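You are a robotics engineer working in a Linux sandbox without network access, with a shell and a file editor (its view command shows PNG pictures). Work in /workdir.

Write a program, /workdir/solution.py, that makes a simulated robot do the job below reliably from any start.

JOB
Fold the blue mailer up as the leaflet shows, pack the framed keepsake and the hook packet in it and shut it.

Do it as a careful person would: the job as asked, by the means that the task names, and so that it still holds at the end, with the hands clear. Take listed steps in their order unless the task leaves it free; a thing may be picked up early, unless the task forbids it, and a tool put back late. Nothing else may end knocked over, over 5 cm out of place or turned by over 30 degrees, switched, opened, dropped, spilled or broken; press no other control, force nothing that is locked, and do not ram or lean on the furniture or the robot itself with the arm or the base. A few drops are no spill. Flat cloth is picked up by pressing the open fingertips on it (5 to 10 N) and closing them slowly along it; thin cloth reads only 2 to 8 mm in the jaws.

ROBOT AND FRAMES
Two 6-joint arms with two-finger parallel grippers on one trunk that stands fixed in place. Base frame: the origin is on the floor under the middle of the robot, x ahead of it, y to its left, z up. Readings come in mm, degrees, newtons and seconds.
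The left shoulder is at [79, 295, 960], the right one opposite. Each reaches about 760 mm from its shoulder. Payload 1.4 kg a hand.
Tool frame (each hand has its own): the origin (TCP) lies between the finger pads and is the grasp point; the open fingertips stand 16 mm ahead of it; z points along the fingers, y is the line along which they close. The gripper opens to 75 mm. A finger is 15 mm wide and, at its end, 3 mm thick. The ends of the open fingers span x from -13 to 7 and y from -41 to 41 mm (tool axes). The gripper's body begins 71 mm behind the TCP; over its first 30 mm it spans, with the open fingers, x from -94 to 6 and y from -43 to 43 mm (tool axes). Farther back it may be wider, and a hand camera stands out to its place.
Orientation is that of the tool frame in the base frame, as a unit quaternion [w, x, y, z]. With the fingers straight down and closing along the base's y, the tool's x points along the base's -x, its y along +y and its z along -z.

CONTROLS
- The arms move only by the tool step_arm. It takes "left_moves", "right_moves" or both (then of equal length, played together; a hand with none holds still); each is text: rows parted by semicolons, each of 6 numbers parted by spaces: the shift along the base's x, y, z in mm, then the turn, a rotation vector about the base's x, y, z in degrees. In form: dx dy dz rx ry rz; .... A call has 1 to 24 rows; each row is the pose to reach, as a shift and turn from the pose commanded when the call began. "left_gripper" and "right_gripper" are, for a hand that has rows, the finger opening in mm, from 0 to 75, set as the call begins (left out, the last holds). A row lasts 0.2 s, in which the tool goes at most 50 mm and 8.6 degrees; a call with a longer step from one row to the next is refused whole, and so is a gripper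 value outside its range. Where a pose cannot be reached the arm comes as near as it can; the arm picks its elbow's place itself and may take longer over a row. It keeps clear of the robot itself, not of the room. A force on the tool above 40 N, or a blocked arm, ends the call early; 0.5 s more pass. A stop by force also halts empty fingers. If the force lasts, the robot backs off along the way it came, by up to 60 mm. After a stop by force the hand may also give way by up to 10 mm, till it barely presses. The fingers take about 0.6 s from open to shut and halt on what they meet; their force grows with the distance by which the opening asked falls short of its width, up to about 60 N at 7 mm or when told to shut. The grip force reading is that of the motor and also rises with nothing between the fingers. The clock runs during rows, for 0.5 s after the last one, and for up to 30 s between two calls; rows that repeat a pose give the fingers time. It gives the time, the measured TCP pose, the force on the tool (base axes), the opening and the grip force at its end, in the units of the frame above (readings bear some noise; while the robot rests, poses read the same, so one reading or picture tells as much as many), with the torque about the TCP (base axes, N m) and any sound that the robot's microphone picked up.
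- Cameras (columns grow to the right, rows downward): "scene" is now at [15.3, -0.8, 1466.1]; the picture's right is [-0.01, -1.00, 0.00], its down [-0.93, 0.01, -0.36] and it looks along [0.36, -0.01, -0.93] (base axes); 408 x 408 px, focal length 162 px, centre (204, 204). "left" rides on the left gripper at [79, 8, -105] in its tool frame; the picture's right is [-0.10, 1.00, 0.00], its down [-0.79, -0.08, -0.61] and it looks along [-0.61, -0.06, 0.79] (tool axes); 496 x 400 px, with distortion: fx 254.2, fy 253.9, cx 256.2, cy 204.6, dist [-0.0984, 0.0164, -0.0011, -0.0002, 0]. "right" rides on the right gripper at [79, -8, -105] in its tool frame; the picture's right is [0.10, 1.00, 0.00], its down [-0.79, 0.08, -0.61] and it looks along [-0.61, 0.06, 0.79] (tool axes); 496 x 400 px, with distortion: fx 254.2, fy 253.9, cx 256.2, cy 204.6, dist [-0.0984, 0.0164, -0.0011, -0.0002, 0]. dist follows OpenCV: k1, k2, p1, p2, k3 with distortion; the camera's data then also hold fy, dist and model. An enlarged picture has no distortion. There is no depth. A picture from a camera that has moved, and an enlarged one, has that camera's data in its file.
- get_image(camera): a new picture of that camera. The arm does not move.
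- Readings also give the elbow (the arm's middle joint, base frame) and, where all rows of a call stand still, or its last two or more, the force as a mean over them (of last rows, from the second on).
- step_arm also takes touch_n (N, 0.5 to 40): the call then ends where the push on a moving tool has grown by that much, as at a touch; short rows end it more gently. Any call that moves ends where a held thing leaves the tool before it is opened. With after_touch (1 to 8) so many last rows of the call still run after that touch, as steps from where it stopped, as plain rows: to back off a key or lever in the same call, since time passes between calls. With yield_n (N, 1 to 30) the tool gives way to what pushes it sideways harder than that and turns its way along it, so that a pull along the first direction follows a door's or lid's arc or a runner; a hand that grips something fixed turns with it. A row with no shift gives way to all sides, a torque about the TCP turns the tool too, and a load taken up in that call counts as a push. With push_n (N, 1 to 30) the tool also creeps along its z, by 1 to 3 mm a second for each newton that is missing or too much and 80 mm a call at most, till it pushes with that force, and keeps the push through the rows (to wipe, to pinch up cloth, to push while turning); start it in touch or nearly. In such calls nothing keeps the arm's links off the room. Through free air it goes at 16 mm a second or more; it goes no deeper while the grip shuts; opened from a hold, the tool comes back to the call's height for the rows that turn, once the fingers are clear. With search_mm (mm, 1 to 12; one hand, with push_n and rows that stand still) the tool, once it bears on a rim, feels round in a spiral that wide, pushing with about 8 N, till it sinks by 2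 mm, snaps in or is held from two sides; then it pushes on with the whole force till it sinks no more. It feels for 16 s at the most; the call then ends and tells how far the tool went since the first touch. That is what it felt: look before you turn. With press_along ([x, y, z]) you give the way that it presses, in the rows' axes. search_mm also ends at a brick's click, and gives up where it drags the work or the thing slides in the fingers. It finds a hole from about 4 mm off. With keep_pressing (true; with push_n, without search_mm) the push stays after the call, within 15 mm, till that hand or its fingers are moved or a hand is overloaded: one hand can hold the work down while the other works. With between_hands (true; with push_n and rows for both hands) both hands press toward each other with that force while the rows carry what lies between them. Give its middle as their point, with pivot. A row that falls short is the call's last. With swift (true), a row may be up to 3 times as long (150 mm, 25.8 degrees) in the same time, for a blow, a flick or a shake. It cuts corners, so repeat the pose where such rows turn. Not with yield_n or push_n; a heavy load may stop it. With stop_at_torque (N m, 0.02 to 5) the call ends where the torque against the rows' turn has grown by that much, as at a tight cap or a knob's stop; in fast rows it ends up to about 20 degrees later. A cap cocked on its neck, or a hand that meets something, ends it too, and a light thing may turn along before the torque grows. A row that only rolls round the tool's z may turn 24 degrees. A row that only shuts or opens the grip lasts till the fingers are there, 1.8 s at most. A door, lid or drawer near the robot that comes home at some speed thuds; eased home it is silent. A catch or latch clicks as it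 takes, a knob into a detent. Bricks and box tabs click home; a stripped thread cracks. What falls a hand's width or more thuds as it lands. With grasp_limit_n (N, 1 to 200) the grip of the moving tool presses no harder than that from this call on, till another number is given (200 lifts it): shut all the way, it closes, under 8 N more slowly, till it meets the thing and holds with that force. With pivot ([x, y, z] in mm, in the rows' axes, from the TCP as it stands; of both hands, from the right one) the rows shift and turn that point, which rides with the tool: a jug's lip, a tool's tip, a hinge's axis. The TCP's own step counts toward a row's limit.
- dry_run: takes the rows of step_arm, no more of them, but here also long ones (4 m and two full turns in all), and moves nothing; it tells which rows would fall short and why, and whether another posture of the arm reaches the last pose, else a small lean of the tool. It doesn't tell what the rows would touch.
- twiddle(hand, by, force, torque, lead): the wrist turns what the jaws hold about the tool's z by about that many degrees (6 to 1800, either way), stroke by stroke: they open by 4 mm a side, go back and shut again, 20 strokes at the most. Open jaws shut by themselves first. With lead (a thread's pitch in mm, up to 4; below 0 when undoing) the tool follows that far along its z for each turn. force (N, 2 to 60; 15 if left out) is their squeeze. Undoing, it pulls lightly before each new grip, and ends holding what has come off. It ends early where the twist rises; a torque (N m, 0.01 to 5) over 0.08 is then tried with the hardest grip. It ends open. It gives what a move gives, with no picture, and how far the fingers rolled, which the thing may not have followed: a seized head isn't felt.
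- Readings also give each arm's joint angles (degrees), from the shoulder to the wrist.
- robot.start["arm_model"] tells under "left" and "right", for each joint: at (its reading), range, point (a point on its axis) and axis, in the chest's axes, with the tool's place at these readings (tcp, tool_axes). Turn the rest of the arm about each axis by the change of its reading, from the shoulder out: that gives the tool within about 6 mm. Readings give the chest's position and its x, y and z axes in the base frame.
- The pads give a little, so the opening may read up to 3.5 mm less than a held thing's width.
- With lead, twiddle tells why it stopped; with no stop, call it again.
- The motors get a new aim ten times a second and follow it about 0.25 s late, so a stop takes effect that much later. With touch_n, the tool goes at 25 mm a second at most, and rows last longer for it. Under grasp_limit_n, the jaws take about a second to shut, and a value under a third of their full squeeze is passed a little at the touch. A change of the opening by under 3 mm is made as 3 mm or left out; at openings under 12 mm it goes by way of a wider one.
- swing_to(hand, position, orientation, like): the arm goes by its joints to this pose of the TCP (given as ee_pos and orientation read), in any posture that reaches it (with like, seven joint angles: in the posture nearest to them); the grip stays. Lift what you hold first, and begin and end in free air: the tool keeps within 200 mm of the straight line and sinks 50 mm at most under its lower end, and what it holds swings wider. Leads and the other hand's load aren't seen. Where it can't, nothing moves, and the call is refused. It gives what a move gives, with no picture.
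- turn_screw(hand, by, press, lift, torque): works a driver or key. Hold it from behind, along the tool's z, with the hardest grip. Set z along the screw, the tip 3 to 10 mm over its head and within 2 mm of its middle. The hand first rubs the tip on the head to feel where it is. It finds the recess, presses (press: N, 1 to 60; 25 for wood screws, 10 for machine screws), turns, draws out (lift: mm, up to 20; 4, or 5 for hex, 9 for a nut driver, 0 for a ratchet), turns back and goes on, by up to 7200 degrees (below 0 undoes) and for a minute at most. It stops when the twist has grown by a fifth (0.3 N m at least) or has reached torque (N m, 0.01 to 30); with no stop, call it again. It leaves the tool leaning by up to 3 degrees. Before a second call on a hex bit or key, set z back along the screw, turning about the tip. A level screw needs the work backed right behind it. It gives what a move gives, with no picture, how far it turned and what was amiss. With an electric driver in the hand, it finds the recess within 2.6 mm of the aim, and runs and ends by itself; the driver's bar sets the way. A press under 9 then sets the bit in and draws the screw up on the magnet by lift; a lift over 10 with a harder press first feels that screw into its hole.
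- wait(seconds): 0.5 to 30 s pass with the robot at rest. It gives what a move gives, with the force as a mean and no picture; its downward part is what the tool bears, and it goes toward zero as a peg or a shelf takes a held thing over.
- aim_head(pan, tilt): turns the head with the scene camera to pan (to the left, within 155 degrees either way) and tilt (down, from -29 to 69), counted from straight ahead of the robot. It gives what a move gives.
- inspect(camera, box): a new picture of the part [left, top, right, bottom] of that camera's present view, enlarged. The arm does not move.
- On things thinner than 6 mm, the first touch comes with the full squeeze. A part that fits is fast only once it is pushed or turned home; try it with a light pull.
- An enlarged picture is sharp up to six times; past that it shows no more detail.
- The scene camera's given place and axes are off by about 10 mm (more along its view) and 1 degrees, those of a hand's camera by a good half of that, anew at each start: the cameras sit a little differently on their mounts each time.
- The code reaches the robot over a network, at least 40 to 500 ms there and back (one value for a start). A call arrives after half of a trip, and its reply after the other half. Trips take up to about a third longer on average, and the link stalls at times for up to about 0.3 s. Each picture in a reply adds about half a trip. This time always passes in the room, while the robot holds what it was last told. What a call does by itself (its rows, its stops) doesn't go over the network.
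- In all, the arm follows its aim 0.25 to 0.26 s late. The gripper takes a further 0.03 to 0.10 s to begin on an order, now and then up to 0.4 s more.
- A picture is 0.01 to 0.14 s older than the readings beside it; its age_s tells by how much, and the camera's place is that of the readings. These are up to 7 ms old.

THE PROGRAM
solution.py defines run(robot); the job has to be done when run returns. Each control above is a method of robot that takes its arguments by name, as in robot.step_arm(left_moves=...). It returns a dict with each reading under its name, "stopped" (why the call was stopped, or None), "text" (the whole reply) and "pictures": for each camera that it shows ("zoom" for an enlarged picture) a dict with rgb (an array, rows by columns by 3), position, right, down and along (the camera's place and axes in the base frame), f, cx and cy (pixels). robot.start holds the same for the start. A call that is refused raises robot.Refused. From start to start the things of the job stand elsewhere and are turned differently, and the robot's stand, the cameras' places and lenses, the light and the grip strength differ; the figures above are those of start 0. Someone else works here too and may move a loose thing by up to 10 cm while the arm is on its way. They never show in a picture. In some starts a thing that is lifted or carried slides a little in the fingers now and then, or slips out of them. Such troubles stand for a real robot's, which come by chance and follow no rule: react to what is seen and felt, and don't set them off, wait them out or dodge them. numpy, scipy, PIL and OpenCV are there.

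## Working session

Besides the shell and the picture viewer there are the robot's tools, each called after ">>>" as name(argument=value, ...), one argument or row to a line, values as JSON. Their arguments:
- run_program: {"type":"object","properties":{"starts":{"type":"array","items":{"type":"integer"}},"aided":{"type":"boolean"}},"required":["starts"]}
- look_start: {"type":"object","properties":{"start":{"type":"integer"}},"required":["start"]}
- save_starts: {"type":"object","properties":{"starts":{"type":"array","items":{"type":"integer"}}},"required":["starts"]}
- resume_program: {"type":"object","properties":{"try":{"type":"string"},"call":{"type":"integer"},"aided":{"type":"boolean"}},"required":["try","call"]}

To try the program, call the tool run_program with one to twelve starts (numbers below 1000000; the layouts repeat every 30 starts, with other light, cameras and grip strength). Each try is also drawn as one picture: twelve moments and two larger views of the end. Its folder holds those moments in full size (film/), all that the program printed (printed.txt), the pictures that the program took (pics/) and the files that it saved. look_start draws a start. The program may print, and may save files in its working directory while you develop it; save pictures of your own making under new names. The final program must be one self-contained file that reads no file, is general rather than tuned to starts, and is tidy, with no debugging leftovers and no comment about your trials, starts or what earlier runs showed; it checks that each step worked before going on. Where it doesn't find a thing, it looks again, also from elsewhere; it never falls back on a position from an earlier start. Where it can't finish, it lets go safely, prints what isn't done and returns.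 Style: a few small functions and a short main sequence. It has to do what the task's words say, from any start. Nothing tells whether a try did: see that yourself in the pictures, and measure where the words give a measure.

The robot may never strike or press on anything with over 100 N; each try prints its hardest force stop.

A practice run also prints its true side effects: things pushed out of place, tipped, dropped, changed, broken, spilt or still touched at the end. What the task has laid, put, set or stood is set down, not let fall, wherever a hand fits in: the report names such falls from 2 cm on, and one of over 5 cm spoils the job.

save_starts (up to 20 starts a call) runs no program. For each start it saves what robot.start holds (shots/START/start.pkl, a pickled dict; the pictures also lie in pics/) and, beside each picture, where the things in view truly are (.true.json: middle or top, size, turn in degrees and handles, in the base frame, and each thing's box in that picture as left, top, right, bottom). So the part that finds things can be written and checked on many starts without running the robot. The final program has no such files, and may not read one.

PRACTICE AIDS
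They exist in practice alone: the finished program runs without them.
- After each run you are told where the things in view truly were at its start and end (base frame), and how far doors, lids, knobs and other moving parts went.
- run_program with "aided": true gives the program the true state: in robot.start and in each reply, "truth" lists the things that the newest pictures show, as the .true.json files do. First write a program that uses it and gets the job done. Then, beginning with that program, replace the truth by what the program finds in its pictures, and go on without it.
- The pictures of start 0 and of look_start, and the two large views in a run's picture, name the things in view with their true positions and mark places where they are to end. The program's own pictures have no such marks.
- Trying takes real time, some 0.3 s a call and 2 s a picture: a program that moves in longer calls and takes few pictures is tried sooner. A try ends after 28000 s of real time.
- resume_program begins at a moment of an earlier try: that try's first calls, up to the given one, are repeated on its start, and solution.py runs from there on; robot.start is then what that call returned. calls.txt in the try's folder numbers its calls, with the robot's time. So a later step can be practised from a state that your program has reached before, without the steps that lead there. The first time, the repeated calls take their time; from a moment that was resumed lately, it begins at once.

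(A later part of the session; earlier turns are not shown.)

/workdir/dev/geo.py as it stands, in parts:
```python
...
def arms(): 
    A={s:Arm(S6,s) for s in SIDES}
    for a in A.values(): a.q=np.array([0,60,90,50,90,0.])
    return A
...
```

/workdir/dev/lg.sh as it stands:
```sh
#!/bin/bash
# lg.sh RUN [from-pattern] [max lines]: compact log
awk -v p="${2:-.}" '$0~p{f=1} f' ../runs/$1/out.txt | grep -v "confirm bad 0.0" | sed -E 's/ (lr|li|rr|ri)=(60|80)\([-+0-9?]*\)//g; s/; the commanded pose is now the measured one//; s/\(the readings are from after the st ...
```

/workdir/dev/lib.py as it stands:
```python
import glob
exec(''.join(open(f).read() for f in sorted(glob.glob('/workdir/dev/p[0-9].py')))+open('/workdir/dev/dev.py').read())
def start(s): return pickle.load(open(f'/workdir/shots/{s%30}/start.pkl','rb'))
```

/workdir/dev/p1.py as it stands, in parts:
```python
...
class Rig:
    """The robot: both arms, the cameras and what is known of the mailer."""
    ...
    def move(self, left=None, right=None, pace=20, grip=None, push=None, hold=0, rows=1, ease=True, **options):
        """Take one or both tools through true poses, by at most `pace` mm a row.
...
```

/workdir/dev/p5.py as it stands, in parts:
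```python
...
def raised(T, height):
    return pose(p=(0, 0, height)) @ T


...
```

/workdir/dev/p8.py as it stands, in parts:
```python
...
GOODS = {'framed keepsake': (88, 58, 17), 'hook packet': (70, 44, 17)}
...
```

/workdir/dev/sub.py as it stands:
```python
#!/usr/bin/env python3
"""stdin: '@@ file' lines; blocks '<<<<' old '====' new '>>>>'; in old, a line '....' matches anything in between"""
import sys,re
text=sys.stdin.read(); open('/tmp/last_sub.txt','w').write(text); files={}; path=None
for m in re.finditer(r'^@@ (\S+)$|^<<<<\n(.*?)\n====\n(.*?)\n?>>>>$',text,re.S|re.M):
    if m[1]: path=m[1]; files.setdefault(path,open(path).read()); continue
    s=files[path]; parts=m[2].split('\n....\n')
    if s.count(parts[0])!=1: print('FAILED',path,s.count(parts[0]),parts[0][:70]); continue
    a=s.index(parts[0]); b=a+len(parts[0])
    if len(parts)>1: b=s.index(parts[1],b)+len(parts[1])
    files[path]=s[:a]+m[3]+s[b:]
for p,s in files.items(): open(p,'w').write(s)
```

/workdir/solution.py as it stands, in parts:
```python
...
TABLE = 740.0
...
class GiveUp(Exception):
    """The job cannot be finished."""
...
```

```bash
cd /workdir/dev; mkdir -p bak/v2; cp p?.py bak/v2; ./sub.py <<'EOF'
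@@ p1.py
<<<<
        self.clicks = 0
====
        self.clicks = 0
        self.taken_at = None                          # where the right hand picked up what it holds
>>>>
@@ p4.py
<<<<
or unexplained > 0.12:
====
or unexplained > 0.2:
>>>>
@@ p5.py
<<<<
    """Take off all pressure, let go of any card and draw both hands back the way they came."""
====
    """Put back what is held, take off all pressure, let go of any card and draw both hands back the way they came."""
    if rig.taken_at is not None:
        goal, back, rig.taken_at = rig.arms['right'].goal, rig.taken_at, None
        rig.move(right=[raised(goal, TABLE + 105 - goal[2, 3]), raised(back, 80), back])
        rig.move(grip={'right': 75}, grasp_limit_n=200, hold=3)
>>>>
@@ p8.py
<<<<
            if -7 < rig.arms['right'].opening - GOODS[name][1] < 7:
                return
====
            if -7 < rig.arms['right'].opening - GOODS[name][1] < 7:
                rig.taken_at = grasp
                return
>>>>
<<<<
        if arm.opening < 15:
====
        if arm.opening < 15:
            rig.taken_at = None
>>>>
<<<<
    rig.move(grip={'right': min(arm.opening + 11, 75)}, grasp_limit_n=200, hold=2)
====
    rig.move(grip={'right': min(arm.opening + 11, 75)}, grasp_limit_n=200, hold=2)
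    rig.taken_at = None
>>>>
<<<<
    rest, first, near, far = rig.angles['tuck'], rig.angles['lid'], 32, 38
====
    if rig.box[0, 3] < rig.edge + 55:
        raise GiveUp('shutting the lid, with the mailer too near the edge of the table')
    rest, first, near, far = rig.angles['tuck'], rig.angles['lid'], 32, 38
>>>>
<<<<
    if rig.angles['lid'] < 60:
====
    if rig.angles['lid'] < 25:
>>>>
<<<<
{'lid': (30, 93)})
====
{'lid': (20, 93)})
>>>>
@@ dev.py
<<<<
    rig = Rig.__new__(Rig); rig.clicks = 0;
====
    rig = Rig.__new__(Rig); rig.clicks = 0; rig.taken_at = None;
>>>>
EOF
./mk.sh e40.py; wc -l ../solution.py
```

```text
1743 ../solution.py
```

>>> run_program(
  starts=[102,98,113,95,105,107,116,91,108,111],
  aided=true,
)

```text
start 102: the program ran to its end; ended at 1223 s after 529 calls; force stops 2, the hardest at 55 N; side effects: none; picture: runs/047_start102/film.png
truly, at the start (base frame, mm): blue mailer middle [490.0, 264.0, 741.0], turned -101.0 degrees; framed keepsake middle [572.0, -207.0, 754.0], turned -129.0 degrees; blue mailer inside top [494.0, 263.0, 743.0], turned -101.0 degrees; hook packet middle [496.0, -135.0, 754.0], turned -138.0 degrees; blue mailer left front ear middle [424.0, 405.0, 741.0], turned to -0.0 degrees (shut 90.0, open 0.0); blue mailer left inner wall middle [527.0, 461.0, 741.0], turned to 0.0 degrees (shut 90.0, open 0.0); blue mailer left wall top middle [521.0, 429.0, 741.0], turned to 0.0 degrees (shut 90.0, open 0.0); blue mailer left outer wall middle [514.0, 395.0, 741.0], turned to 0.0 degrees (shut 90.0, open 0.0); blue mailer front wall middle [400.0, 280.0, 741.0], turned to 0.0 degrees (shut 90.0, open 0.0); blue mailer left back ear middle [602.0, 372.0, 741.0], turned to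 0.0 degrees (shut 90.0, open 0.0); goods board middle [540.0, -176.0, 743.0], turned -133.0 degrees
truly, at the end (base frame, mm): blue mailer middle [432.0, 92.0, 741.0], turned -90.0 degrees; framed keepsake middle [572.0, -207.0, 754.0], turned -129.0 degrees; blue mailer inside top [436.0, 92.0, 743.0], turned -90.0 degrees; hook packet middle [496.0, -135.0, 754.0], turned -138.0 degrees; blue mailer left inner wall middle [432.0, 287.0, 776.0], turned to 0.9 degrees (shut 90.0, open 0.0); blue mailer left wall top middle [432.0, 256.0, 764.0], turned to 0.8 degrees (shut 90.0, open 0.0); blue mailer left front ear middle [393.0, 193.0, 775.0], turned to 87.5 degrees (shut 90.0, open 0.0); blue mailer left outer wall middle [432.0, 224.0, 752.0], turned to 20.1 degrees (shut 90.0, open 0.0); blue mailer left lid wing middle [509.0, 206.0, 863.0], turned to 1.2 degrees (shut 90.0, open 0.0); blue mailer left back ear middle [470.0, 194.0, 774.0], turned to 84.7 degrees (shut 90.0, open 0.0); blue mailer front wall middle [365.0, 92.0, 771.0], turned to 80.4 degrees (shut 90.0, open 0.0); goods board middle [540.0, -176.0, 743.0], turned -133.0 degrees
truly, parts that move: blue mailer left front ear turns from 90 (shut) to 0 (open) degrees: -0 at the start, -1 to 148.1 on the way, 87.5 at the end; blue mailer left inner wall turns from 90 (shut) to 0 (open) degrees: 0 at the start, 0 to 3.9 on the way, 0.9 at the end; blue mailer left wall top turns from 90 (shut) to 0 (open) degrees: 0 at the start, 0 to 5.1 on the way, 0.8 at the end; blue mailer left outer wall turns from 90 (shut) to 0 (open) degrees: 0 at the start, 0 to 42.5 on the way, 20.1 at the end; blue mailer front wall turns from 90 (shut) to 0 (open) degrees: 0 at the start, 0 to 135 on the way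, 80.4 at the end; blue mailer left back ear turns from 90 (shut) to 0 (open) degrees: 0 at the start, -1.1 to 144.3 on the way, 84.7 at the end; blue mailer right front ear turns from 90 (shut) to 0 (open) degrees: -0 at the start, -1 to 143.9 on the way, 85.3 at the end; blue mailer back wall turns from 90 (shut) to 0 (open) degrees: -0 at the start, -0.2 to 142.4 on the way, 82.7 at the end

start 98: the program ran to its end; ended at 1034 s after 441 calls; force stops 0; side effects: none; picture: runs/047_start98/film.png
truly, at the start (base frame, mm): blue mailer middle [484.0, 198.0, 741.0], turned -81.0 degrees; framed keepsake middle [496.0, -135.0, 754.0], turned 94.0 degrees; blue mailer inside top [488.0, 199.0, 743.0], turned -81.0 degrees; hook packet middle [601.0, -134.0, 754.0], turned 85.0 degrees; blue mailer front wall middle [393.0, 183.0, 741.0], turned to 0.0 degrees (shut 90.0, open 0.0); blue mailer right front ear middle [415.0, 57.0, 741.0], turned to -0.0 degrees (shut 90.0, open 0.0); blue mailer left front ear middle [374.0, 309.0, 741.0], turned to -0.0 degrees (shut 90.0, open 0.0); blue mailer right outer wall middle [506.0, 66.0, 741.0], turned to 0.0 degrees (shut 90.0, open 0.0); blue mailer left outer wall middle [462.0, 330.0, 741.0], turned to 0.0 degrees (shut 90.0, open 0.0); blue mailer right wall top middle [511.0, 32.0, 741.0], turned to 0.0 degrees (shut 90.0, open 0.0); blue mailer left wall top middle [457.0, 364.0, 741.0], turned to 0.0 degrees (shut 90.0, open 0.0); blue mailer back wall middle [575.0, 213.0, 741.0], turned to -0.0 degrees (shut 90.0, open 0.0); blue mailer right inner wall middle [517.0, -1.0, 741.0], turned to 0.0 degrees (shut 90.0, open 0.0); blue mailer left inner wall middle [451.0, 396.0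, 741.0], turned to 0.0 degrees (shut 90.0, open 0.0); blue mailer right back ear middle [594.0, 87.0, 741.0], turned to 0.0 degrees (shut 90.0, open 0.0); blue mailer left back ear middle [553.0, 338.0, 741.0], turned to 0.0 degrees (shut 90.0, open 0.0)
truly, at the end (base frame, mm): blue mailer middle [426.0, 104.0, 741.0], turned -90.0 degrees; framed keepsake middle [496.0, -135.0, 754.0], turned 94.0 degrees; blue mailer inside top [430.0, 104.0, 743.0], turned -90.0 degrees; hook packet middle [601.0, -134.0, 754.0], turned 85.0 degrees; blue mailer left inner wall middle [425.0, 299.0, 774.0], turned to 1.0 degrees (shut 90.0, open 0.0); blue mailer left wall top middle [425.0, 268.0, 762.0], turned to 0.9 degrees (shut 90.0, open 0.0); blue mailer left front ear middle [387.0, 205.0, 774.0], turned to 87.5 degrees (shut 90.0, open 0.0); blue mailer left outer wall middle [425.0, 236.0, 751.0], turned to 18.9 degrees (shut 90.0, open 0.0); blue mailer left lid wing middle [501.0, 219.0, 863.0], turned to 1.2 degrees (shut 90.0, open 0.0); blue mailer left back ear middle [463.0, 206.0, 774.0], turned to 85.3 degrees (shut 90.0, open 0.0); blue mailer front wall middle [360.0, 104.0, 771.0], turned to 81.5 degrees (shut 90.0, open 0.0)
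truly, parts that move: blue mailer front wall turns from 90 (shut) to 0 (open) degrees: 0 at the start, 0 to 136.7 on the way, 81.5 at the end; blue mailer right front ear turns from 90 (shut) to 0 (open) degrees: -0 at the start, -3.6 to 144.8 on the way, 85.8 at the end; blue mailer left front ear turns from 90 (shut) to 0 (open) degrees: -0 at the start, -3 to 148.2 on the way, 87.5 at the end; blue mailer right outer wall turns from 90 (shut) to 0 (open) degrees: 0 at the start, -0.2 to 91.2 on the way, 52.3 at the end; blue mailer left outer wall turns from 90 (shut) to 0 (open) degrees: 0 at the start, -0.3 to 40 on the way, 18.9 at the end; blue mailer right wall top turns from 90 (shut) to 0 (open) degrees: 0 at the start, 0 to 79.4 on the way, 43.8 at the end; blue mailer left wall top turns from 90 (shut) to 0 (open) degrees: 0 at the start, 0 to 5.2 on the way, 0.9 at the end; blue mailer back wall turns from 90 (shut) to 0 (open) degrees: -0 at the start, -0.2 to 142.4 on the way, 83 at the end

start 113: the program ran to its end; ended at 1262 s after 548 calls; force stops 1, the hardest at 40 N; side effects: none; picture: runs/047_start113/film.png
truly, at the start (base frame, mm): blue mailer middle [456.0, 99.0, 741.0], turned -90.0 degrees; framed keepsake middle [574.0, -291.0, 754.0], turned -35.0 degrees; blue mailer inside top [460.0, 99.0, 743.0], turned -90.0 degrees; hook packet middle [509.0, -373.0, 754.0], turned -44.0 degrees; blue mailer left inner wall middle [455.0, 300.0, 741.0], turned to 0.0 degrees (shut 90.0, open 0.0); blue mailer left wall top middle [455.0, 267.0, 741.0], turned to 0.0 degrees (shut 90.0, open 0.0); blue mailer left front ear middle [365.0, 226.0, 741.0], turned to 0.0 degrees (shut 90.0, open 0.0); blue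 mailer left outer wall middle [455.0, 233.0, 741.0], turned to 0.0 degrees (shut 90.0, open 0.0); blue mailer left back ear middle [546.0, 227.0, 741.0], turned to 0.0 degrees (shut 90.0, open 0.0); blue mailer front wall middle [365.0, 98.0, 741.0], turned to 0.0 degrees (shut 90.0, open 0.0); goods board middle [546.0, -326.0, 743.0], turned -39.0 degrees; blue mailer left lid wing middle [639.0, 215.0, 741.0], turned to 0.0 degrees (shut 90.0, open 0.0)
truly, at the end (base frame, mm): blue mailer middle [392.0, 66.0, 741.0], turned -68.0 degrees; framed keepsake middle [378.0, 98.0, 751.0], turned -66.0 degrees; blue mailer inside top [395.0, 67.0, 743.0], turned -68.0 degrees; hook packet middle [408.0, 34.0, 751.0], turned 23.0 degrees; blue mailer left lid wing middle [376.0, 158.0, 853.0], turned to 92.4 degrees (shut 90.0, open 0.0); goods board middle [546.0, -326.0, 743.0], turned -39.0 degrees; blue mailer left wall top middle [354.0, 159.0, 803.0], turned to 80.8 degrees (shut 90.0, open 0.0); blue mailer left outer wall middle [353.0, 162.0, 772.0], turned to 89.6 degrees (shut 90.0, open 0.0); blue mailer left back ear middle [386.0, 171.0, 770.0], turned to 89.6 degrees (shut 90.0, open 0.0); blue mailer left inner wall middle [356.0, 155.0, 774.0], turned to 98.5 degrees (shut 90.0, open 0.0); blue mailer left front ear middle [323.0, 146.0, 771.0], turned to 89.5 degrees (shut 90.0, open 0.0); blue mailer tuck flap middle [389.0, 64.0, 910.0], turned to 83.8 degrees (shut 90.0, open 0.0); blue mailer lid middle [430.0, 81.0, 859.0], turned to 17.3 degrees (shut 90.0, open 0.0)
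truly, parts that move: blue mailer left inner wall turns from 90 (shut) to 0 (open) degrees: 0 at the start, 0 to 108.8 on the way, 98.5 at the end; blue mailer left wall top turns from 90 (shut) to 0 (open) degrees: 0 at the start, 0 to 99.4 on the way, 80.8 at the end; blue mailer left front ear turns from 90 (shut) to 0 (open) degrees: 0 at the start, -6.6 to 148 on the way, 89.5 at the end; blue mailer left outer wall turns from 90 (shut) to 0 (open) degrees: 0 at the start, -0.5 to 90.4 on the way, 89.6 at the end; blue mailer left back ear turns from 90 (shut) to 0 (open) degrees: 0 at the start, -17.9 to 153.6 on the way, 89.6 at the end; blue mailer front wall turns from 90 (shut) to 0 (open) degrees: 0 at the start, 0 to 139.1 on the way, 89.5 at the end; blue mailer left lid wing turns from 90 (shut) to 0 (open) degrees: 0 at the start, 0 to 154.8 on the way, 92.4 at the end; blue mailer back wall turns from 90 (shut) to 0 (open) degrees: -0 at the start, -1.7 to 143.9 on the way, 90.9 at the end

start 95: the program ran to its end; ended at 1584 s after 625 calls; force stops 0; side effects: none; picture: runs/047_start95/film.png
truly, at the start (base frame, mm): blue mailer middle [458.0, 234.0, 741.0], turned -93.0 degrees; framed keepsake middle [639.0, -152.0, 754.0], turned -101.0 degrees; blue mailer inside top [462.0, 234.0, 743.0], turned -93.0 degrees; hook packet middle [537.0, -125.0, 754.0], turned -110.0 degrees; blue mailer front wall middle [367.0, 239.0, 741.0], turned to 0.0 degrees (shut 90.0, open 0.0); blue mailer left front ear middle [375.0, 366.0, 741.0], turned to -0.0 degrees (shut 90.0, open 0.0); blue mailer left outer wall middle [466.0, 368.0, 741.0], turned to 0.0 degrees (shut 90.0, open 0.0); blue mailer right front ear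 middle [361.0, 112.0, 741.0], turned to -0.0 degrees (shut 90.0, open 0.0); blue mailer left wall top middle [468.0, 402.0, 741.0], turned to 0.0 degrees (shut 90.0, open 0.0); blue mailer back wall middle [550.0, 229.0, 741.0], turned to -0.0 degrees (shut 90.0, open 0.0); blue mailer right outer wall middle [451.0, 100.0, 741.0], turned to 0.0 degrees (shut 90.0, open 0.0); blue mailer left inner wall middle [469.0, 435.0, 741.0], turned to 0.0 degrees (shut 90.0, open 0.0); blue mailer left back ear middle [556.0, 356.0, 741.0], turned to 0.0 degrees (shut 90.0, open 0.0); blue mailer right wall top middle [449.0, 67.0, 741.0], turned to 0.0 degrees (shut 90.0, open 0.0); blue mailer right back ear middle [542.0, 102.0, 741.0], turned to 0.0 degrees (shut 90.0, open 0.0); blue mailer right inner wall middle [447.0, 33.0, 741.0], turned to 0.0 degrees (shut 90.0, open 0.0)
truly, at the end (base frame, mm): blue mailer left wall top middle [407.0, 164.0, 803.0], turned to 81.3 degrees (shut 90.0, open 0.0); blue mailer left outer wall middle [407.0, 167.0, 772.0], turned to 89.6 degrees (shut 90.0, open 0.0); blue mailer left inner wall middle [407.0, 160.0, 774.0], turned to 97.9 degrees (shut 90.0, open 0.0); blue mailer left lid wing middle [408.0, 154.0, 778.0], turned to 94.3 degrees (shut 90.0, open 0.0)
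truly, parts that move: blue mailer front wall turns from 90 (shut) to 0 (open) degrees: 0 at the start, 0 to 140.7 on the way, 89.4 at the end; blue mailer left front ear turns from 90 (shut) to 0 (open) degrees: -0 at the start, -9.3 to 152 on the way, 89.5 at the end; blue mailer left outer wall turns from 90 (shut) to 0 (open) degrees: 0 at the start, -0.8 to 90.4 on the way, 89.6 at the end; blue mailer right front ear turns from 90 (shut) to 0 (open) degrees: -0 at the start, -9.3 to 143.6 on the way, 89.5 at the end; blue mailer left wall top turns from 90 (shut) to 0 (open) degrees: 0 at the start, 0 to 99.5 on the way, 81.3 at the end; blue mailer back wall turns from 90 (shut) to 0 (open) degrees: -0 at the start, -0.7 to 143 on the way, 90.7 at the end; blue mailer right outer wall turns from 90 (shut) to 0 (open) degrees: 0 at the start, -0.1 to 90.7 on the way, 89.6 at the end; blue mailer left inner wall turns from 90 (shut) to 0 (open) degrees: 0 at the start, 0 to 108 on the way, 97.9 at the end

start 105: the program ran to its end; ended at 1410 s after 603 calls; force stops 0; side effects: none; picture: runs/047_start105/film.png
truly, at the start (base frame, mm): blue mailer middle [454.0, 266.0, 741.0], turned -107.0 degrees; framed keepsake middle [494.0, -202.0, 754.0], turned 147.0 degrees; blue mailer inside top [458.0, 265.0, 743.0], turned -107.0 degrees; hook packet middle [558.0, -119.0, 754.0], turned 138.0 degrees; blue mailer left front ear middle [406.0, 415.0, 741.0], turned to -0.0 degrees (shut 90.0, open 0.0); blue mailer front wall middle [367.0, 294.0, 741.0], turned to 0.0 degrees (shut 90.0, open 0.0); goods board middle [521.0, -166.0, 743.0], turned 143.0 degrees; blue mailer left wall top middle [505.0, 427.0, 741.0], turned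 to 0.0 degrees (shut 90.0, open 0.0); blue mailer left outer wall middle [495.0, 394.0, 741.0], turned to 0.0 degrees (shut 90.0, open 0.0); blue mailer left inner wall middle [515.0, 458.0, 741.0], turned to 0.0 degrees (shut 90.0, open 0.0)
truly, at the end (base frame, mm): blue mailer left wall top middle [384.0, 186.0, 803.0], turned to 80.5 degrees (shut 90.0, open 0.0); blue mailer left outer wall middle [384.0, 190.0, 772.0], turned to 89.6 degrees (shut 90.0, open 0.0); blue mailer left inner wall middle [384.0, 182.0, 774.0], turned to 98.8 degrees (shut 90.0, open 0.0); blue mailer left lid wing middle [384.0, 176.0, 780.0], turned to 95.0 degrees (shut 90.0, open 0.0)
truly, parts that move: blue mailer left front ear turns from 90 (shut) to 0 (open) degrees: -0 at the start, -4.1 to 147.4 on the way, 89.5 at the end; blue mailer front wall turns from 90 (shut) to 0 (open) degrees: 0 at the start, 0 to 137.5 on the way, 89.4 at the end; blue mailer left wall top turns from 90 (shut) to 0 (open) degrees: 0 at the start, 0 to 99.6 on the way, 80.5 at the end; blue mailer left outer wall turns from 90 (shut) to 0 (open) degrees: 0 at the start, -0.5 to 90.4 on the way, 89.6 at the end; blue mailer left inner wall turns from 90 (shut) to 0 (open) degrees: 0 at the start, 0 to 108.2 on the way, 98.8 at the end; blue mailer right front ear turns from 90 (shut) to 0 (open) degrees: -0 at the start, -4.4 to 144.8 on the way, 89.5 at the end; blue mailer left back ear turns from 90 (shut) to 0 (open) degrees: 0 at the start, -1.2 to 146.2 on the way, 89.6 at the end; blue mailer back wall turns from 90 (shut) to 0 (open) degrees: -0 at the start, -0.2 to 142.9 on the way, 90.8 at the end

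start 107: the program ran to its end; ended at 1445 s after 645 calls; force stops 0; side effects: none; picture: runs/047_start107/film.png
truly, at the start (base frame, mm): blue mailer middle [428.0, 74.0, 741.0], turned -120.0 degrees; framed keepsake middle [484.0, -241.0, 754.0], turned 23.0 degrees; blue mailer inside top [432.0, 72.0, 743.0], turned -120.0 degrees; hook packet middle [519.0, -340.0, 754.0], turned 14.0 degrees; blue mailer right front ear middle [286.0, 9.0, 741.0], turned to -0.0 degrees (shut 90.0, open 0.0); blue mailer front wall middle [349.0, 120.0, 741.0], turned to 0.0 degrees (shut 90.0, open 0.0); blue mailer right outer wall middle [361.0, -42.0, 741.0], turned to 0.0 degrees (shut 90.0, open 0.0); blue mailer right wall top middle [345.0, -71.0, 741.0], turned to 0.0 degrees (shut 90.0, open 0.0); blue mailer right inner wall middle [328.0, -100.0, 741.0], turned to 0.0 degrees (shut 90.0, open 0.0); blue mailer left front ear middle [413.0, 230.0, 741.0], turned to -0.0 degrees (shut 90.0, open 0.0); blue mailer right back ear middle [443.0, -81.0, 741.0], turned to 0.0 degrees (shut 90.0, open 0.0); blue mailer back wall middle [508.0, 28.0, 741.0], turned to -0.0 degrees (shut 90.0, open 0.0); blue mailer left outer wall middle [495.0, 190.0, 741.0], turned to 0.0 degrees (shut 90.0, open 0.0); blue mailer left wall top middle [512.0, 220.0, 741.0], turned to 0.0 degrees (shut 90.0, open 0.0); blue mailer left back ear middle [570.0, 139.0, 741.0], turned to 0.0 degrees (shut 90.0, open 0.0); blue mailer left inner wall middle [529.0, 249.0, 741.0], turned to 0.0 degrees (shut 90.0, open 0.0)
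truly, at the end (base frame, mm): blue mailer middle [406.0, 94.0, 741.0], turned -90.0 degrees; framed keepsake middle [484.0, -241.0, 754.0], turned 23.0 degrees; blue mailer inside top [410.0, 94.0, 743.0], turned -90.0 degrees; hook packet middle [519.0, -340.0, 754.0], turned 14.0 degrees; blue mailer left inner wall middle [404.0, 289.0, 777.0], turned to 0.8 degrees (shut 90.0, open 0.0); blue mailer left wall top middle [405.0, 258.0, 765.0], turned to 0.7 degrees (shut 90.0, open 0.0); blue mailer left outer wall middle [405.0, 226.0, 752.0], turned to 20.8 degrees (shut 90.0, open 0.0); blue mailer left front ear middle [367.0, 197.0, 774.0], turned to 83.0 degrees (shut 90.0, open 0.0); goods board middle [499.0, -283.0, 743.0], turned 19.0 degrees; blue mailer left lid wing middle [485.0, 209.0, 862.0], turned to 1.1 degrees (shut 90.0, open 0.0); blue mailer left back ear middle [444.0, 194.0, 774.0], turned to 90.7 degrees (shut 90.0, open 0.0); blue mailer front wall middle [340.0, 94.0, 772.0], turned to 82.8 degrees (shut 90.0, open 0.0)
truly, parts that move: blue mailer right front ear turns from 90 (shut) to 0 (open) degrees: -0 at the start, -6.8 to 139.8 on the way, 82.7 at the end; blue mailer front wall turns from 90 (shut) to 0 (open) degrees: 0 at the start, 0 to 139.5 on the way, 82.8 at the end; blue mailer right outer wall turns from 90 (shut) to 0 (open) degrees: 0 at the start, -7.1 to 91.6 on the way, 52.2 at the end; blue mailer right wall top turns from 90 (shut) to 0 (open) degrees: 0 at the start, 0 to 74.8 on the way, 39.8 at the end; blue mailer right inner wall turns from 90 (shut) to 0 (open) degrees: 0 at the start, 0 to 120.4 on the way, 72.1 at the end; blue mailer left front ear turns from 90 (shut) to 0 (open) degrees: -0 at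 the start, -6.8 to 141.4 on the way, 83 at the end; blue mailer right back ear turns from 90 (shut) to 0 (open) degrees: 0 at the start, -19.9 to 151.6 on the way, 86.7 at the end; blue mailer back wall turns from 90 (shut) to 0 (open) degrees: -0 at the start, -2.6 to 140.6 on the way, 81.6 at the end

start 116: the program ran to its end; ended at 1722 s after 717 calls; force stops 0; side effects: none; picture: runs/047_start116/film.png
truly, at the start (base frame, mm): blue mailer middle [461.0, 68.0, 741.0], turned -56.0 degrees; framed keepsake middle [586.0, -284.0, 754.0], turned -103.0 degrees; blue mailer inside top [465.0, 70.0, 743.0], turned -56.0 degrees; hook packet middle [486.0, -254.0, 754.0], turned -112.0 degrees; blue mailer left inner wall middle [350.0, 235.0, 741.0], turned to 0.0 degrees (shut 90.0, open 0.0); blue mailer left wall top middle [368.0, 207.0, 741.0], turned to 0.0 degrees (shut 90.0, open 0.0); blue mailer left back ear middle [466.0, 224.0, 741.0], turned to 0.0 degrees (shut 90.0, open 0.0); blue mailer left lid wing middle [551.0, 265.0, 741.0], turned to 0.0 degrees (shut 90.0, open 0.0); blue mailer left outer wall middle [387.0, 179.0, 741.0], turned to 0.0 degrees (shut 90.0, open 0.0); blue mailer left front ear middle [315.0, 123.0, 741.0], turned to -0.0 degrees (shut 90.0, open 0.0); goods board middle [543.0, -271.0, 743.0], turned -107.0 degrees
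truly, at the end (base frame, mm): blue mailer middle [403.0, 65.0, 741.0], turned -89.0 degrees; blue mailer left wall top middle [401.0, 165.0, 803.0], turned to 80.5 degrees (shut 90.0, open 0.0); blue mailer left outer wall middle [401.0, 169.0, 772.0], turned to 89.6 degrees (shut 90.0, open 0.0); blue mailer left lid wing middle [399.0, 157.0, 787.0], turned to 90.7 degrees (shut 90.0, open 0.0); blue mailer left inner wall middle [401.0, 162.0, 774.0], turned to 98.7 degrees (shut 90.0, open 0.0); goods board middle [543.0, -271.0, 743.0], turned -107.0 degrees
truly, parts that move: blue mailer left inner wall turns from 90 (shut) to 0 (open) degrees: 0 at the start, 0 to 108.3 on the way, 98.7 at the end; blue mailer left wall top turns from 90 (shut) to 0 (open) degrees: 0 at the start, 0 to 99.3 on the way, 80.5 at the end; blue mailer left back ear turns from 90 (shut) to 0 (open) degrees: 0 at the start, -10.2 to 147.2 on the way, 89.6 at the end; blue mailer left lid wing turns from 90 (shut) to 0 (open) degrees: 0 at the start, 0 to 159.1 on the way, 90.7 at the end; blue mailer left outer wall turns from 90 (shut) to 0 (open) degrees: 0 at the start, 0 to 90.4 on the way, 89.6 at the end; blue mailer left front ear turns from 90 (shut) to 0 (open) degrees: -0 at the start, -12.5 to 146 on the way, 89.5 at the end; blue mailer back wall turns from 90 (shut) to 0 (open) degrees: -0 at the start, -1.8 to 140.9 on the way, 90.7 at the end; blue mailer lid turns from 90 (shut) to 0 (open) degrees: -0 at the start, -15 to 91.5 on the way, 82.8 at the end

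start 91: the program ran to its end; ended at 1305 s after 561 calls; force stops 0; side effects: none; picture: runs/047_start91/film.png
truly, at the start (base frame, mm): blue mailer middle [388.0, 97.0, 741.0], turned -56.0 degrees; framed keepsake middle [455.0, -242.0, 754.0], turned 16.0 degrees; blue mailer inside top [391.0, 99.0, 743.0], turned -56.0 degrees; hook packet middle [477.0, -344.0, 754.0], turned 7.0 degrees; blue mailer left inner wall middle [276.0, 265.0, 741.0], turned to 0.0 degrees (shut 90.0, open 0.0); blue mailer left wall top middle [295.0, 237.0, 741.0], turned to 0.0 degrees (shut 90.0, open 0.0); blue mailer left back ear middle [393.0, 253.0, 741.0], turned to 0.0 degrees (shut 90.0, open 0.0); blue mailer left outer wall middle [314.0, 209.0, 741.0], turned to 0.0 degrees (shut 90.0, open 0.0); blue mailer left lid wing middle [477.0, 294.0, 741.0], turned to 0.0 degrees (shut 90.0, open 0.0); blue mailer left front ear middle [242.0, 153.0, 741.0], turned to -0.0 degrees (shut 90.0, open 0.0); goods board middle [464.0, -286.0, 743.0], turned 12.0 degrees; blue mailer back wall middle [465.0, 148.0, 741.0], turned to -0.0 degrees (shut 90.0, open 0.0); blue mailer lid middle [540.0, 198.0, 741.0], turned to -0.0 degrees (shut 90.0, open 0.0)
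truly, at the end (base frame, mm): blue mailer middle [391.0, 50.0, 741.0], turned -89.0 degrees; framed keepsake middle [394.0, 83.0, 751.0], turned 91.0 degrees; blue mailer inside top [395.0, 50.0, 743.0], turned -89.0 degrees; hook packet middle [396.0, 9.0, 751.0], turned 2.0 degrees; goods board middle [464.0, -286.0, 743.0], turned 12.0 degrees; blue mailer left lid wing middle [450.0, 165.0, 864.0], turned to 1.2 degrees (shut 90.0, open 0.0); blue mailer left wall top middle [390.0, 150.0, 803.0], turned to 80.7 degrees (shut 90.0, open 0.0); blue mailer left outer wall middle [390.0, 154.0, 772.0], turned to 89.6 degrees (shut 90.0, open 0.0); blue mailer left inner wall middle [390.0, 147.0, 774.0], turned to 98.5 degrees (shut 90.0, open 0.0); blue mailer left back ear middle [424.0, 151.0, 771.0], turned to 89.6 degrees (shut 90.0, open 0.0)
truly, parts that move: blue mailer left inner wall turns from 90 (shut) to 0 (open) degrees: 0 at the start, 0 to 107.2 on the way, 98.5 at the end; blue mailer left wall top turns from 90 (shut) to 0 (open) degrees: 0 at the start, 0 to 99.3 on the way, 80.7 at the end; blue mailer left back ear turns from 90 (shut) to 0 (open) degrees: 0 at the start, -17.8 to 144.6 on the way, 89.6 at the end; blue mailer left outer wall turns from 90 (shut) to 0 (open) degrees: 0 at the start, 0 to 90.4 on the way, 89.6 at the end; blue mailer left lid wing turns from 90 (shut) to 0 (open) degrees: 0 at the start, 0 to 1.4 on the way, 1.2 at the end; blue mailer left front ear turns from 90 (shut) to 0 (open) degrees: -0 at the start, -13.2 to 146.5 on the way, 89.5 at the end; blue mailer back wall turns from 90 (shut) to 0 (open) degrees: -0 at the start, -0.2 to 143.8 on the way, 90.2 at the end; blue mailer lid turns from 90 (shut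) to 0 (open) degrees: -0 at the start, -1 to 0.7 on the way, -0.1 at the end

start 108: the program ran to its end; ended at 1549 s after 605 calls; force stops 0; side effects: none; picture: runs/047_start108/film.png
truly, at the start (base frame, mm): blue mailer middle [458.0, 157.0, 741.0], turned -68.0 degrees; framed keepsake middle [487.0, -176.0, 754.0], turned 114.0 degrees; blue mailer inside top [462.0, 158.0, 743.0], turned -68.0 degrees; hook packet middle [586.0, -139.0, 754.0], turned 105.0 degrees; blue mailer front wall middle [373.0, 122.0, 741.0], turned to 0.0 degrees (shut 90.0, open 0.0); blue mailer left front ear middle [326.0, 240.0, 741.0], turned to -0.0 degrees (shut 90.0, open 0.0); blue mailer left outer wall middle [407.0, 281.0, 741.0], turned to 0.0 degrees (shut 90.0, open 0.0); blue mailer left wall top middle [394.0, 312.0, 741.0], turned to 0.0 degrees (shut 90.0, open 0.0); blue mailer right front ear middle [422.0, 4.0, 741.0], turned to -0.0 degrees (shut 90.0, open 0.0); blue mailer left inner wall middle [382.0, 343.0, 741.0], turned to 0.0 degrees (shut 90.0, open 0.0); blue mailer back wall middle [543.0, 192.0, 741.0], turned to -0.0 degrees (shut 90.0, open 0.0); blue mailer left back ear middle [494.0, 309.0, 741.0], turned to 0.0 degrees (shut 90.0, open 0.0); blue mailer right outer wall middle [509.0, 33.0, 741.0], turned to 0.0 degrees (shut 90.0, open 0.0); blue mailer right wall top middle [522.0, 1.0, 741.0], turned to 0.0 degrees (shut 90.0, open 0.0); blue mailer right back ear middle [590.0, 73.0, 741.0], turned to 0.0 degrees (shut 90.0, open 0.0); blue mailer right inner wall middle [534.0, -30.0, 741.0], turned to 0.0 degrees (shut 90.0, open 0.0)
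truly, at the end (base frame, mm): blue mailer left wall top middle [399.0, 161.0, 803.0], turned to 80.4 degrees (shut 90.0, open 0.0); blue mailer left outer wall middle [399.0, 164.0, 772.0], turned to 89.6 degrees (shut 90.0, open 0.0); blue mailer left inner wall middle [399.0, 157.0, 774.0], turned to 98.8 degrees (shut 90.0, open 0.0); blue mailer left lid wing middle [400.0, 153.0, 778.0], turned to 89.0 degrees (shut 90.0, open 0.0)
truly, parts that move: blue mailer front wall turns from 90 (shut) to 0 (open) degrees: 0 at the start, 0 to 141.2 on the way, 89.4 at the end; blue mailer left front ear turns from 90 (shut) to 0 (open) degrees: -0 at the start, -10.4 to 152.6 on the way, 89.5 at the end; blue mailer left outer wall turns from 90 (shut) to 0 (open) degrees: 0 at the start, -0.8 to 90.4 on the way, 89.6 at the end; blue mailer left wall top turns from 90 (shut) to 0 (open) degrees: 0 at the start, 0 to 99.7 on the way, 80.4 at the end; blue mailer right front ear turns from 90 (shut) to 0 (open) degrees: -0 at the start, -10.4 to 143.8 on the way, 89.5 at the end; blue mailer left inner wall turns from 90 (shut) to 0 (open) degrees: 0 at the start, 0 to 108.5 on the way, 98.8 at the end; blue mailer back wall turns from 90 (shut) to 0 (open) degrees: -0 at the start, -0.1 to 143.4 on the way, 90.7 at the end; blue mailer left back ear turns from 90 (shut) to 0 (open) degrees: 0 at the start, -5.5 to 145.7 on the way, 89.6 at the end

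start 111: the program ran to its end; ended at 1478 s after 636 calls; force stops 0; side effects: none; picture: runs/047_start111/film.png
truly, at the start (base frame, mm): blue mailer middle [328.0, 28.0, 741.0], turned -108.0 degrees; framed keepsake middle [469.0, -239.0, 754.0], turned 10.0 degrees; blue mailer inside top [332.0, 27.0, 743.0], turned -108.0 degrees; hook packet middle [480.0, -344.0, 754.0], turned 1.0 degrees; blue mailer front wall middle [241.0, 57.0, 741.0], turned to 0.0 degrees (shut 90.0, open 0.0); blue mailer right front ear middle [202.0, -65.0, 741.0], turned to -0.0 degrees (shut 90.0, open 0.0); blue mailer left front ear middle [282.0, 177.0, 741.0], turned to -0.0 degrees (shut 90.0, open 0.0); blue mailer right outer wall middle [287.0, -99.0, 741.0], turned to 0.0 degrees (shut 90.0, open 0.0); blue mailer back wall middle [416.0, -1.0, 741.0], turned to -0.0 degrees (shut 90.0, open 0.0); blue mailer left outer wall middle [370.0, 155.0, 741.0], turned to 0.0 degrees (shut 90.0, open 0.0); blue mailer right wall top middle [276.0, -131.0, 741.0], turned to 0.0 degrees (shut 90.0, open 0.0); blue mailer left wall top middle [381.0, 188.0, 741.0], turned to 0.0 degrees (shut 90.0, open 0.0); blue mailer right back ear middle [375.0, -121.0, 741.0], turned to 0.0 degrees (shut 90.0, open 0.0); blue mailer left back ear middle [454.0, 121.0, 741.0], turned to 0.0 degrees (shut 90.0, open 0.0); blue mailer right inner wall middle [266.0, -163.0, 741.0], turned to 0.0 degrees (shut 90.0, open 0.0); blue mailer left inner wall middle [391.0, 219.0, 741.0], turned to 0.0 degrees (shut 90.0, open 0.0)
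truly, at the end (base frame, mm): blue mailer middle [404.0, 55.0, 741.0], turned -90.0 degrees; framed keepsake middle [406.0, 87.0, 751.0], turned 92.0 degrees; blue mailer inside top [408.0, 55.0, 743.0], turned -90.0 degrees; hook packet middle [409.0, 17.0, 751.0], turned -2.0 degrees; goods board middle [474.0, -284.0, 743.0], turned 6.0 degrees; blue mailer left lid wing middle [458.0, 168.0, 864.0], turned to 22.2 degrees (shut 90.0, open 0.0); blue mailer left wall top middle [404.0, 156.0, 803.0], turned to 80.6 degrees (shut 90.0, open 0.0); blue mailer left front ear middle [370.0, 156.0, 771.0], turned to 89.5 degrees (shut 90.0, open 0.0); blue mailer left outer wall middle [404.0, 159.0, 772.0], turned to 89.6 degrees (shut 90.0, open 0.0); blue mailer left inner wall middle [404.0, 152.0, 774.0], turned to 98.7 degrees (shut 90.0, open 0.0)
truly, parts that move: blue mailer front wall turns from 90 (shut) to 0 (open) degrees: 0 at the start, 0 to 139.9 on the way, 89.4 at the end; blue mailer right front ear turns from 90 (shut) to 0 (open) degrees: -0 at the start, -7.7 to 142.9 on the way, 89.5 at the end; blue mailer left front ear turns from 90 (shut) to 0 (open) degrees: -0 at the start, -7.7 to 146.4 on the way, 89.5 at the end; blue mailer right outer wall turns from 90 (shut) to 0 (open) degrees: 0 at the start, 0 to 90.6 on the way, 89.6 at the end; blue mailer back wall turns from 90 (shut) to 0 (open) degrees: -0 at the start, -1.1 to 143.6 on the way, 90.1 at the end; blue mailer left outer wall turns from 90 (shut) to 0 (open) degrees: 0 at the start, -0.6 to 90.4 on the way, 89.6 at the end; blue mailer right wall top turns from 90 (shut) to 0 (open) degrees: 0 at the start, 0 to 96.6 on the way, 80.3 at the end; blue mailer left wall top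 turns from 90 (shut) to 0 (open) degrees: 0 at the start, 0 to 99.4 on the way, 80.6 at the end
```

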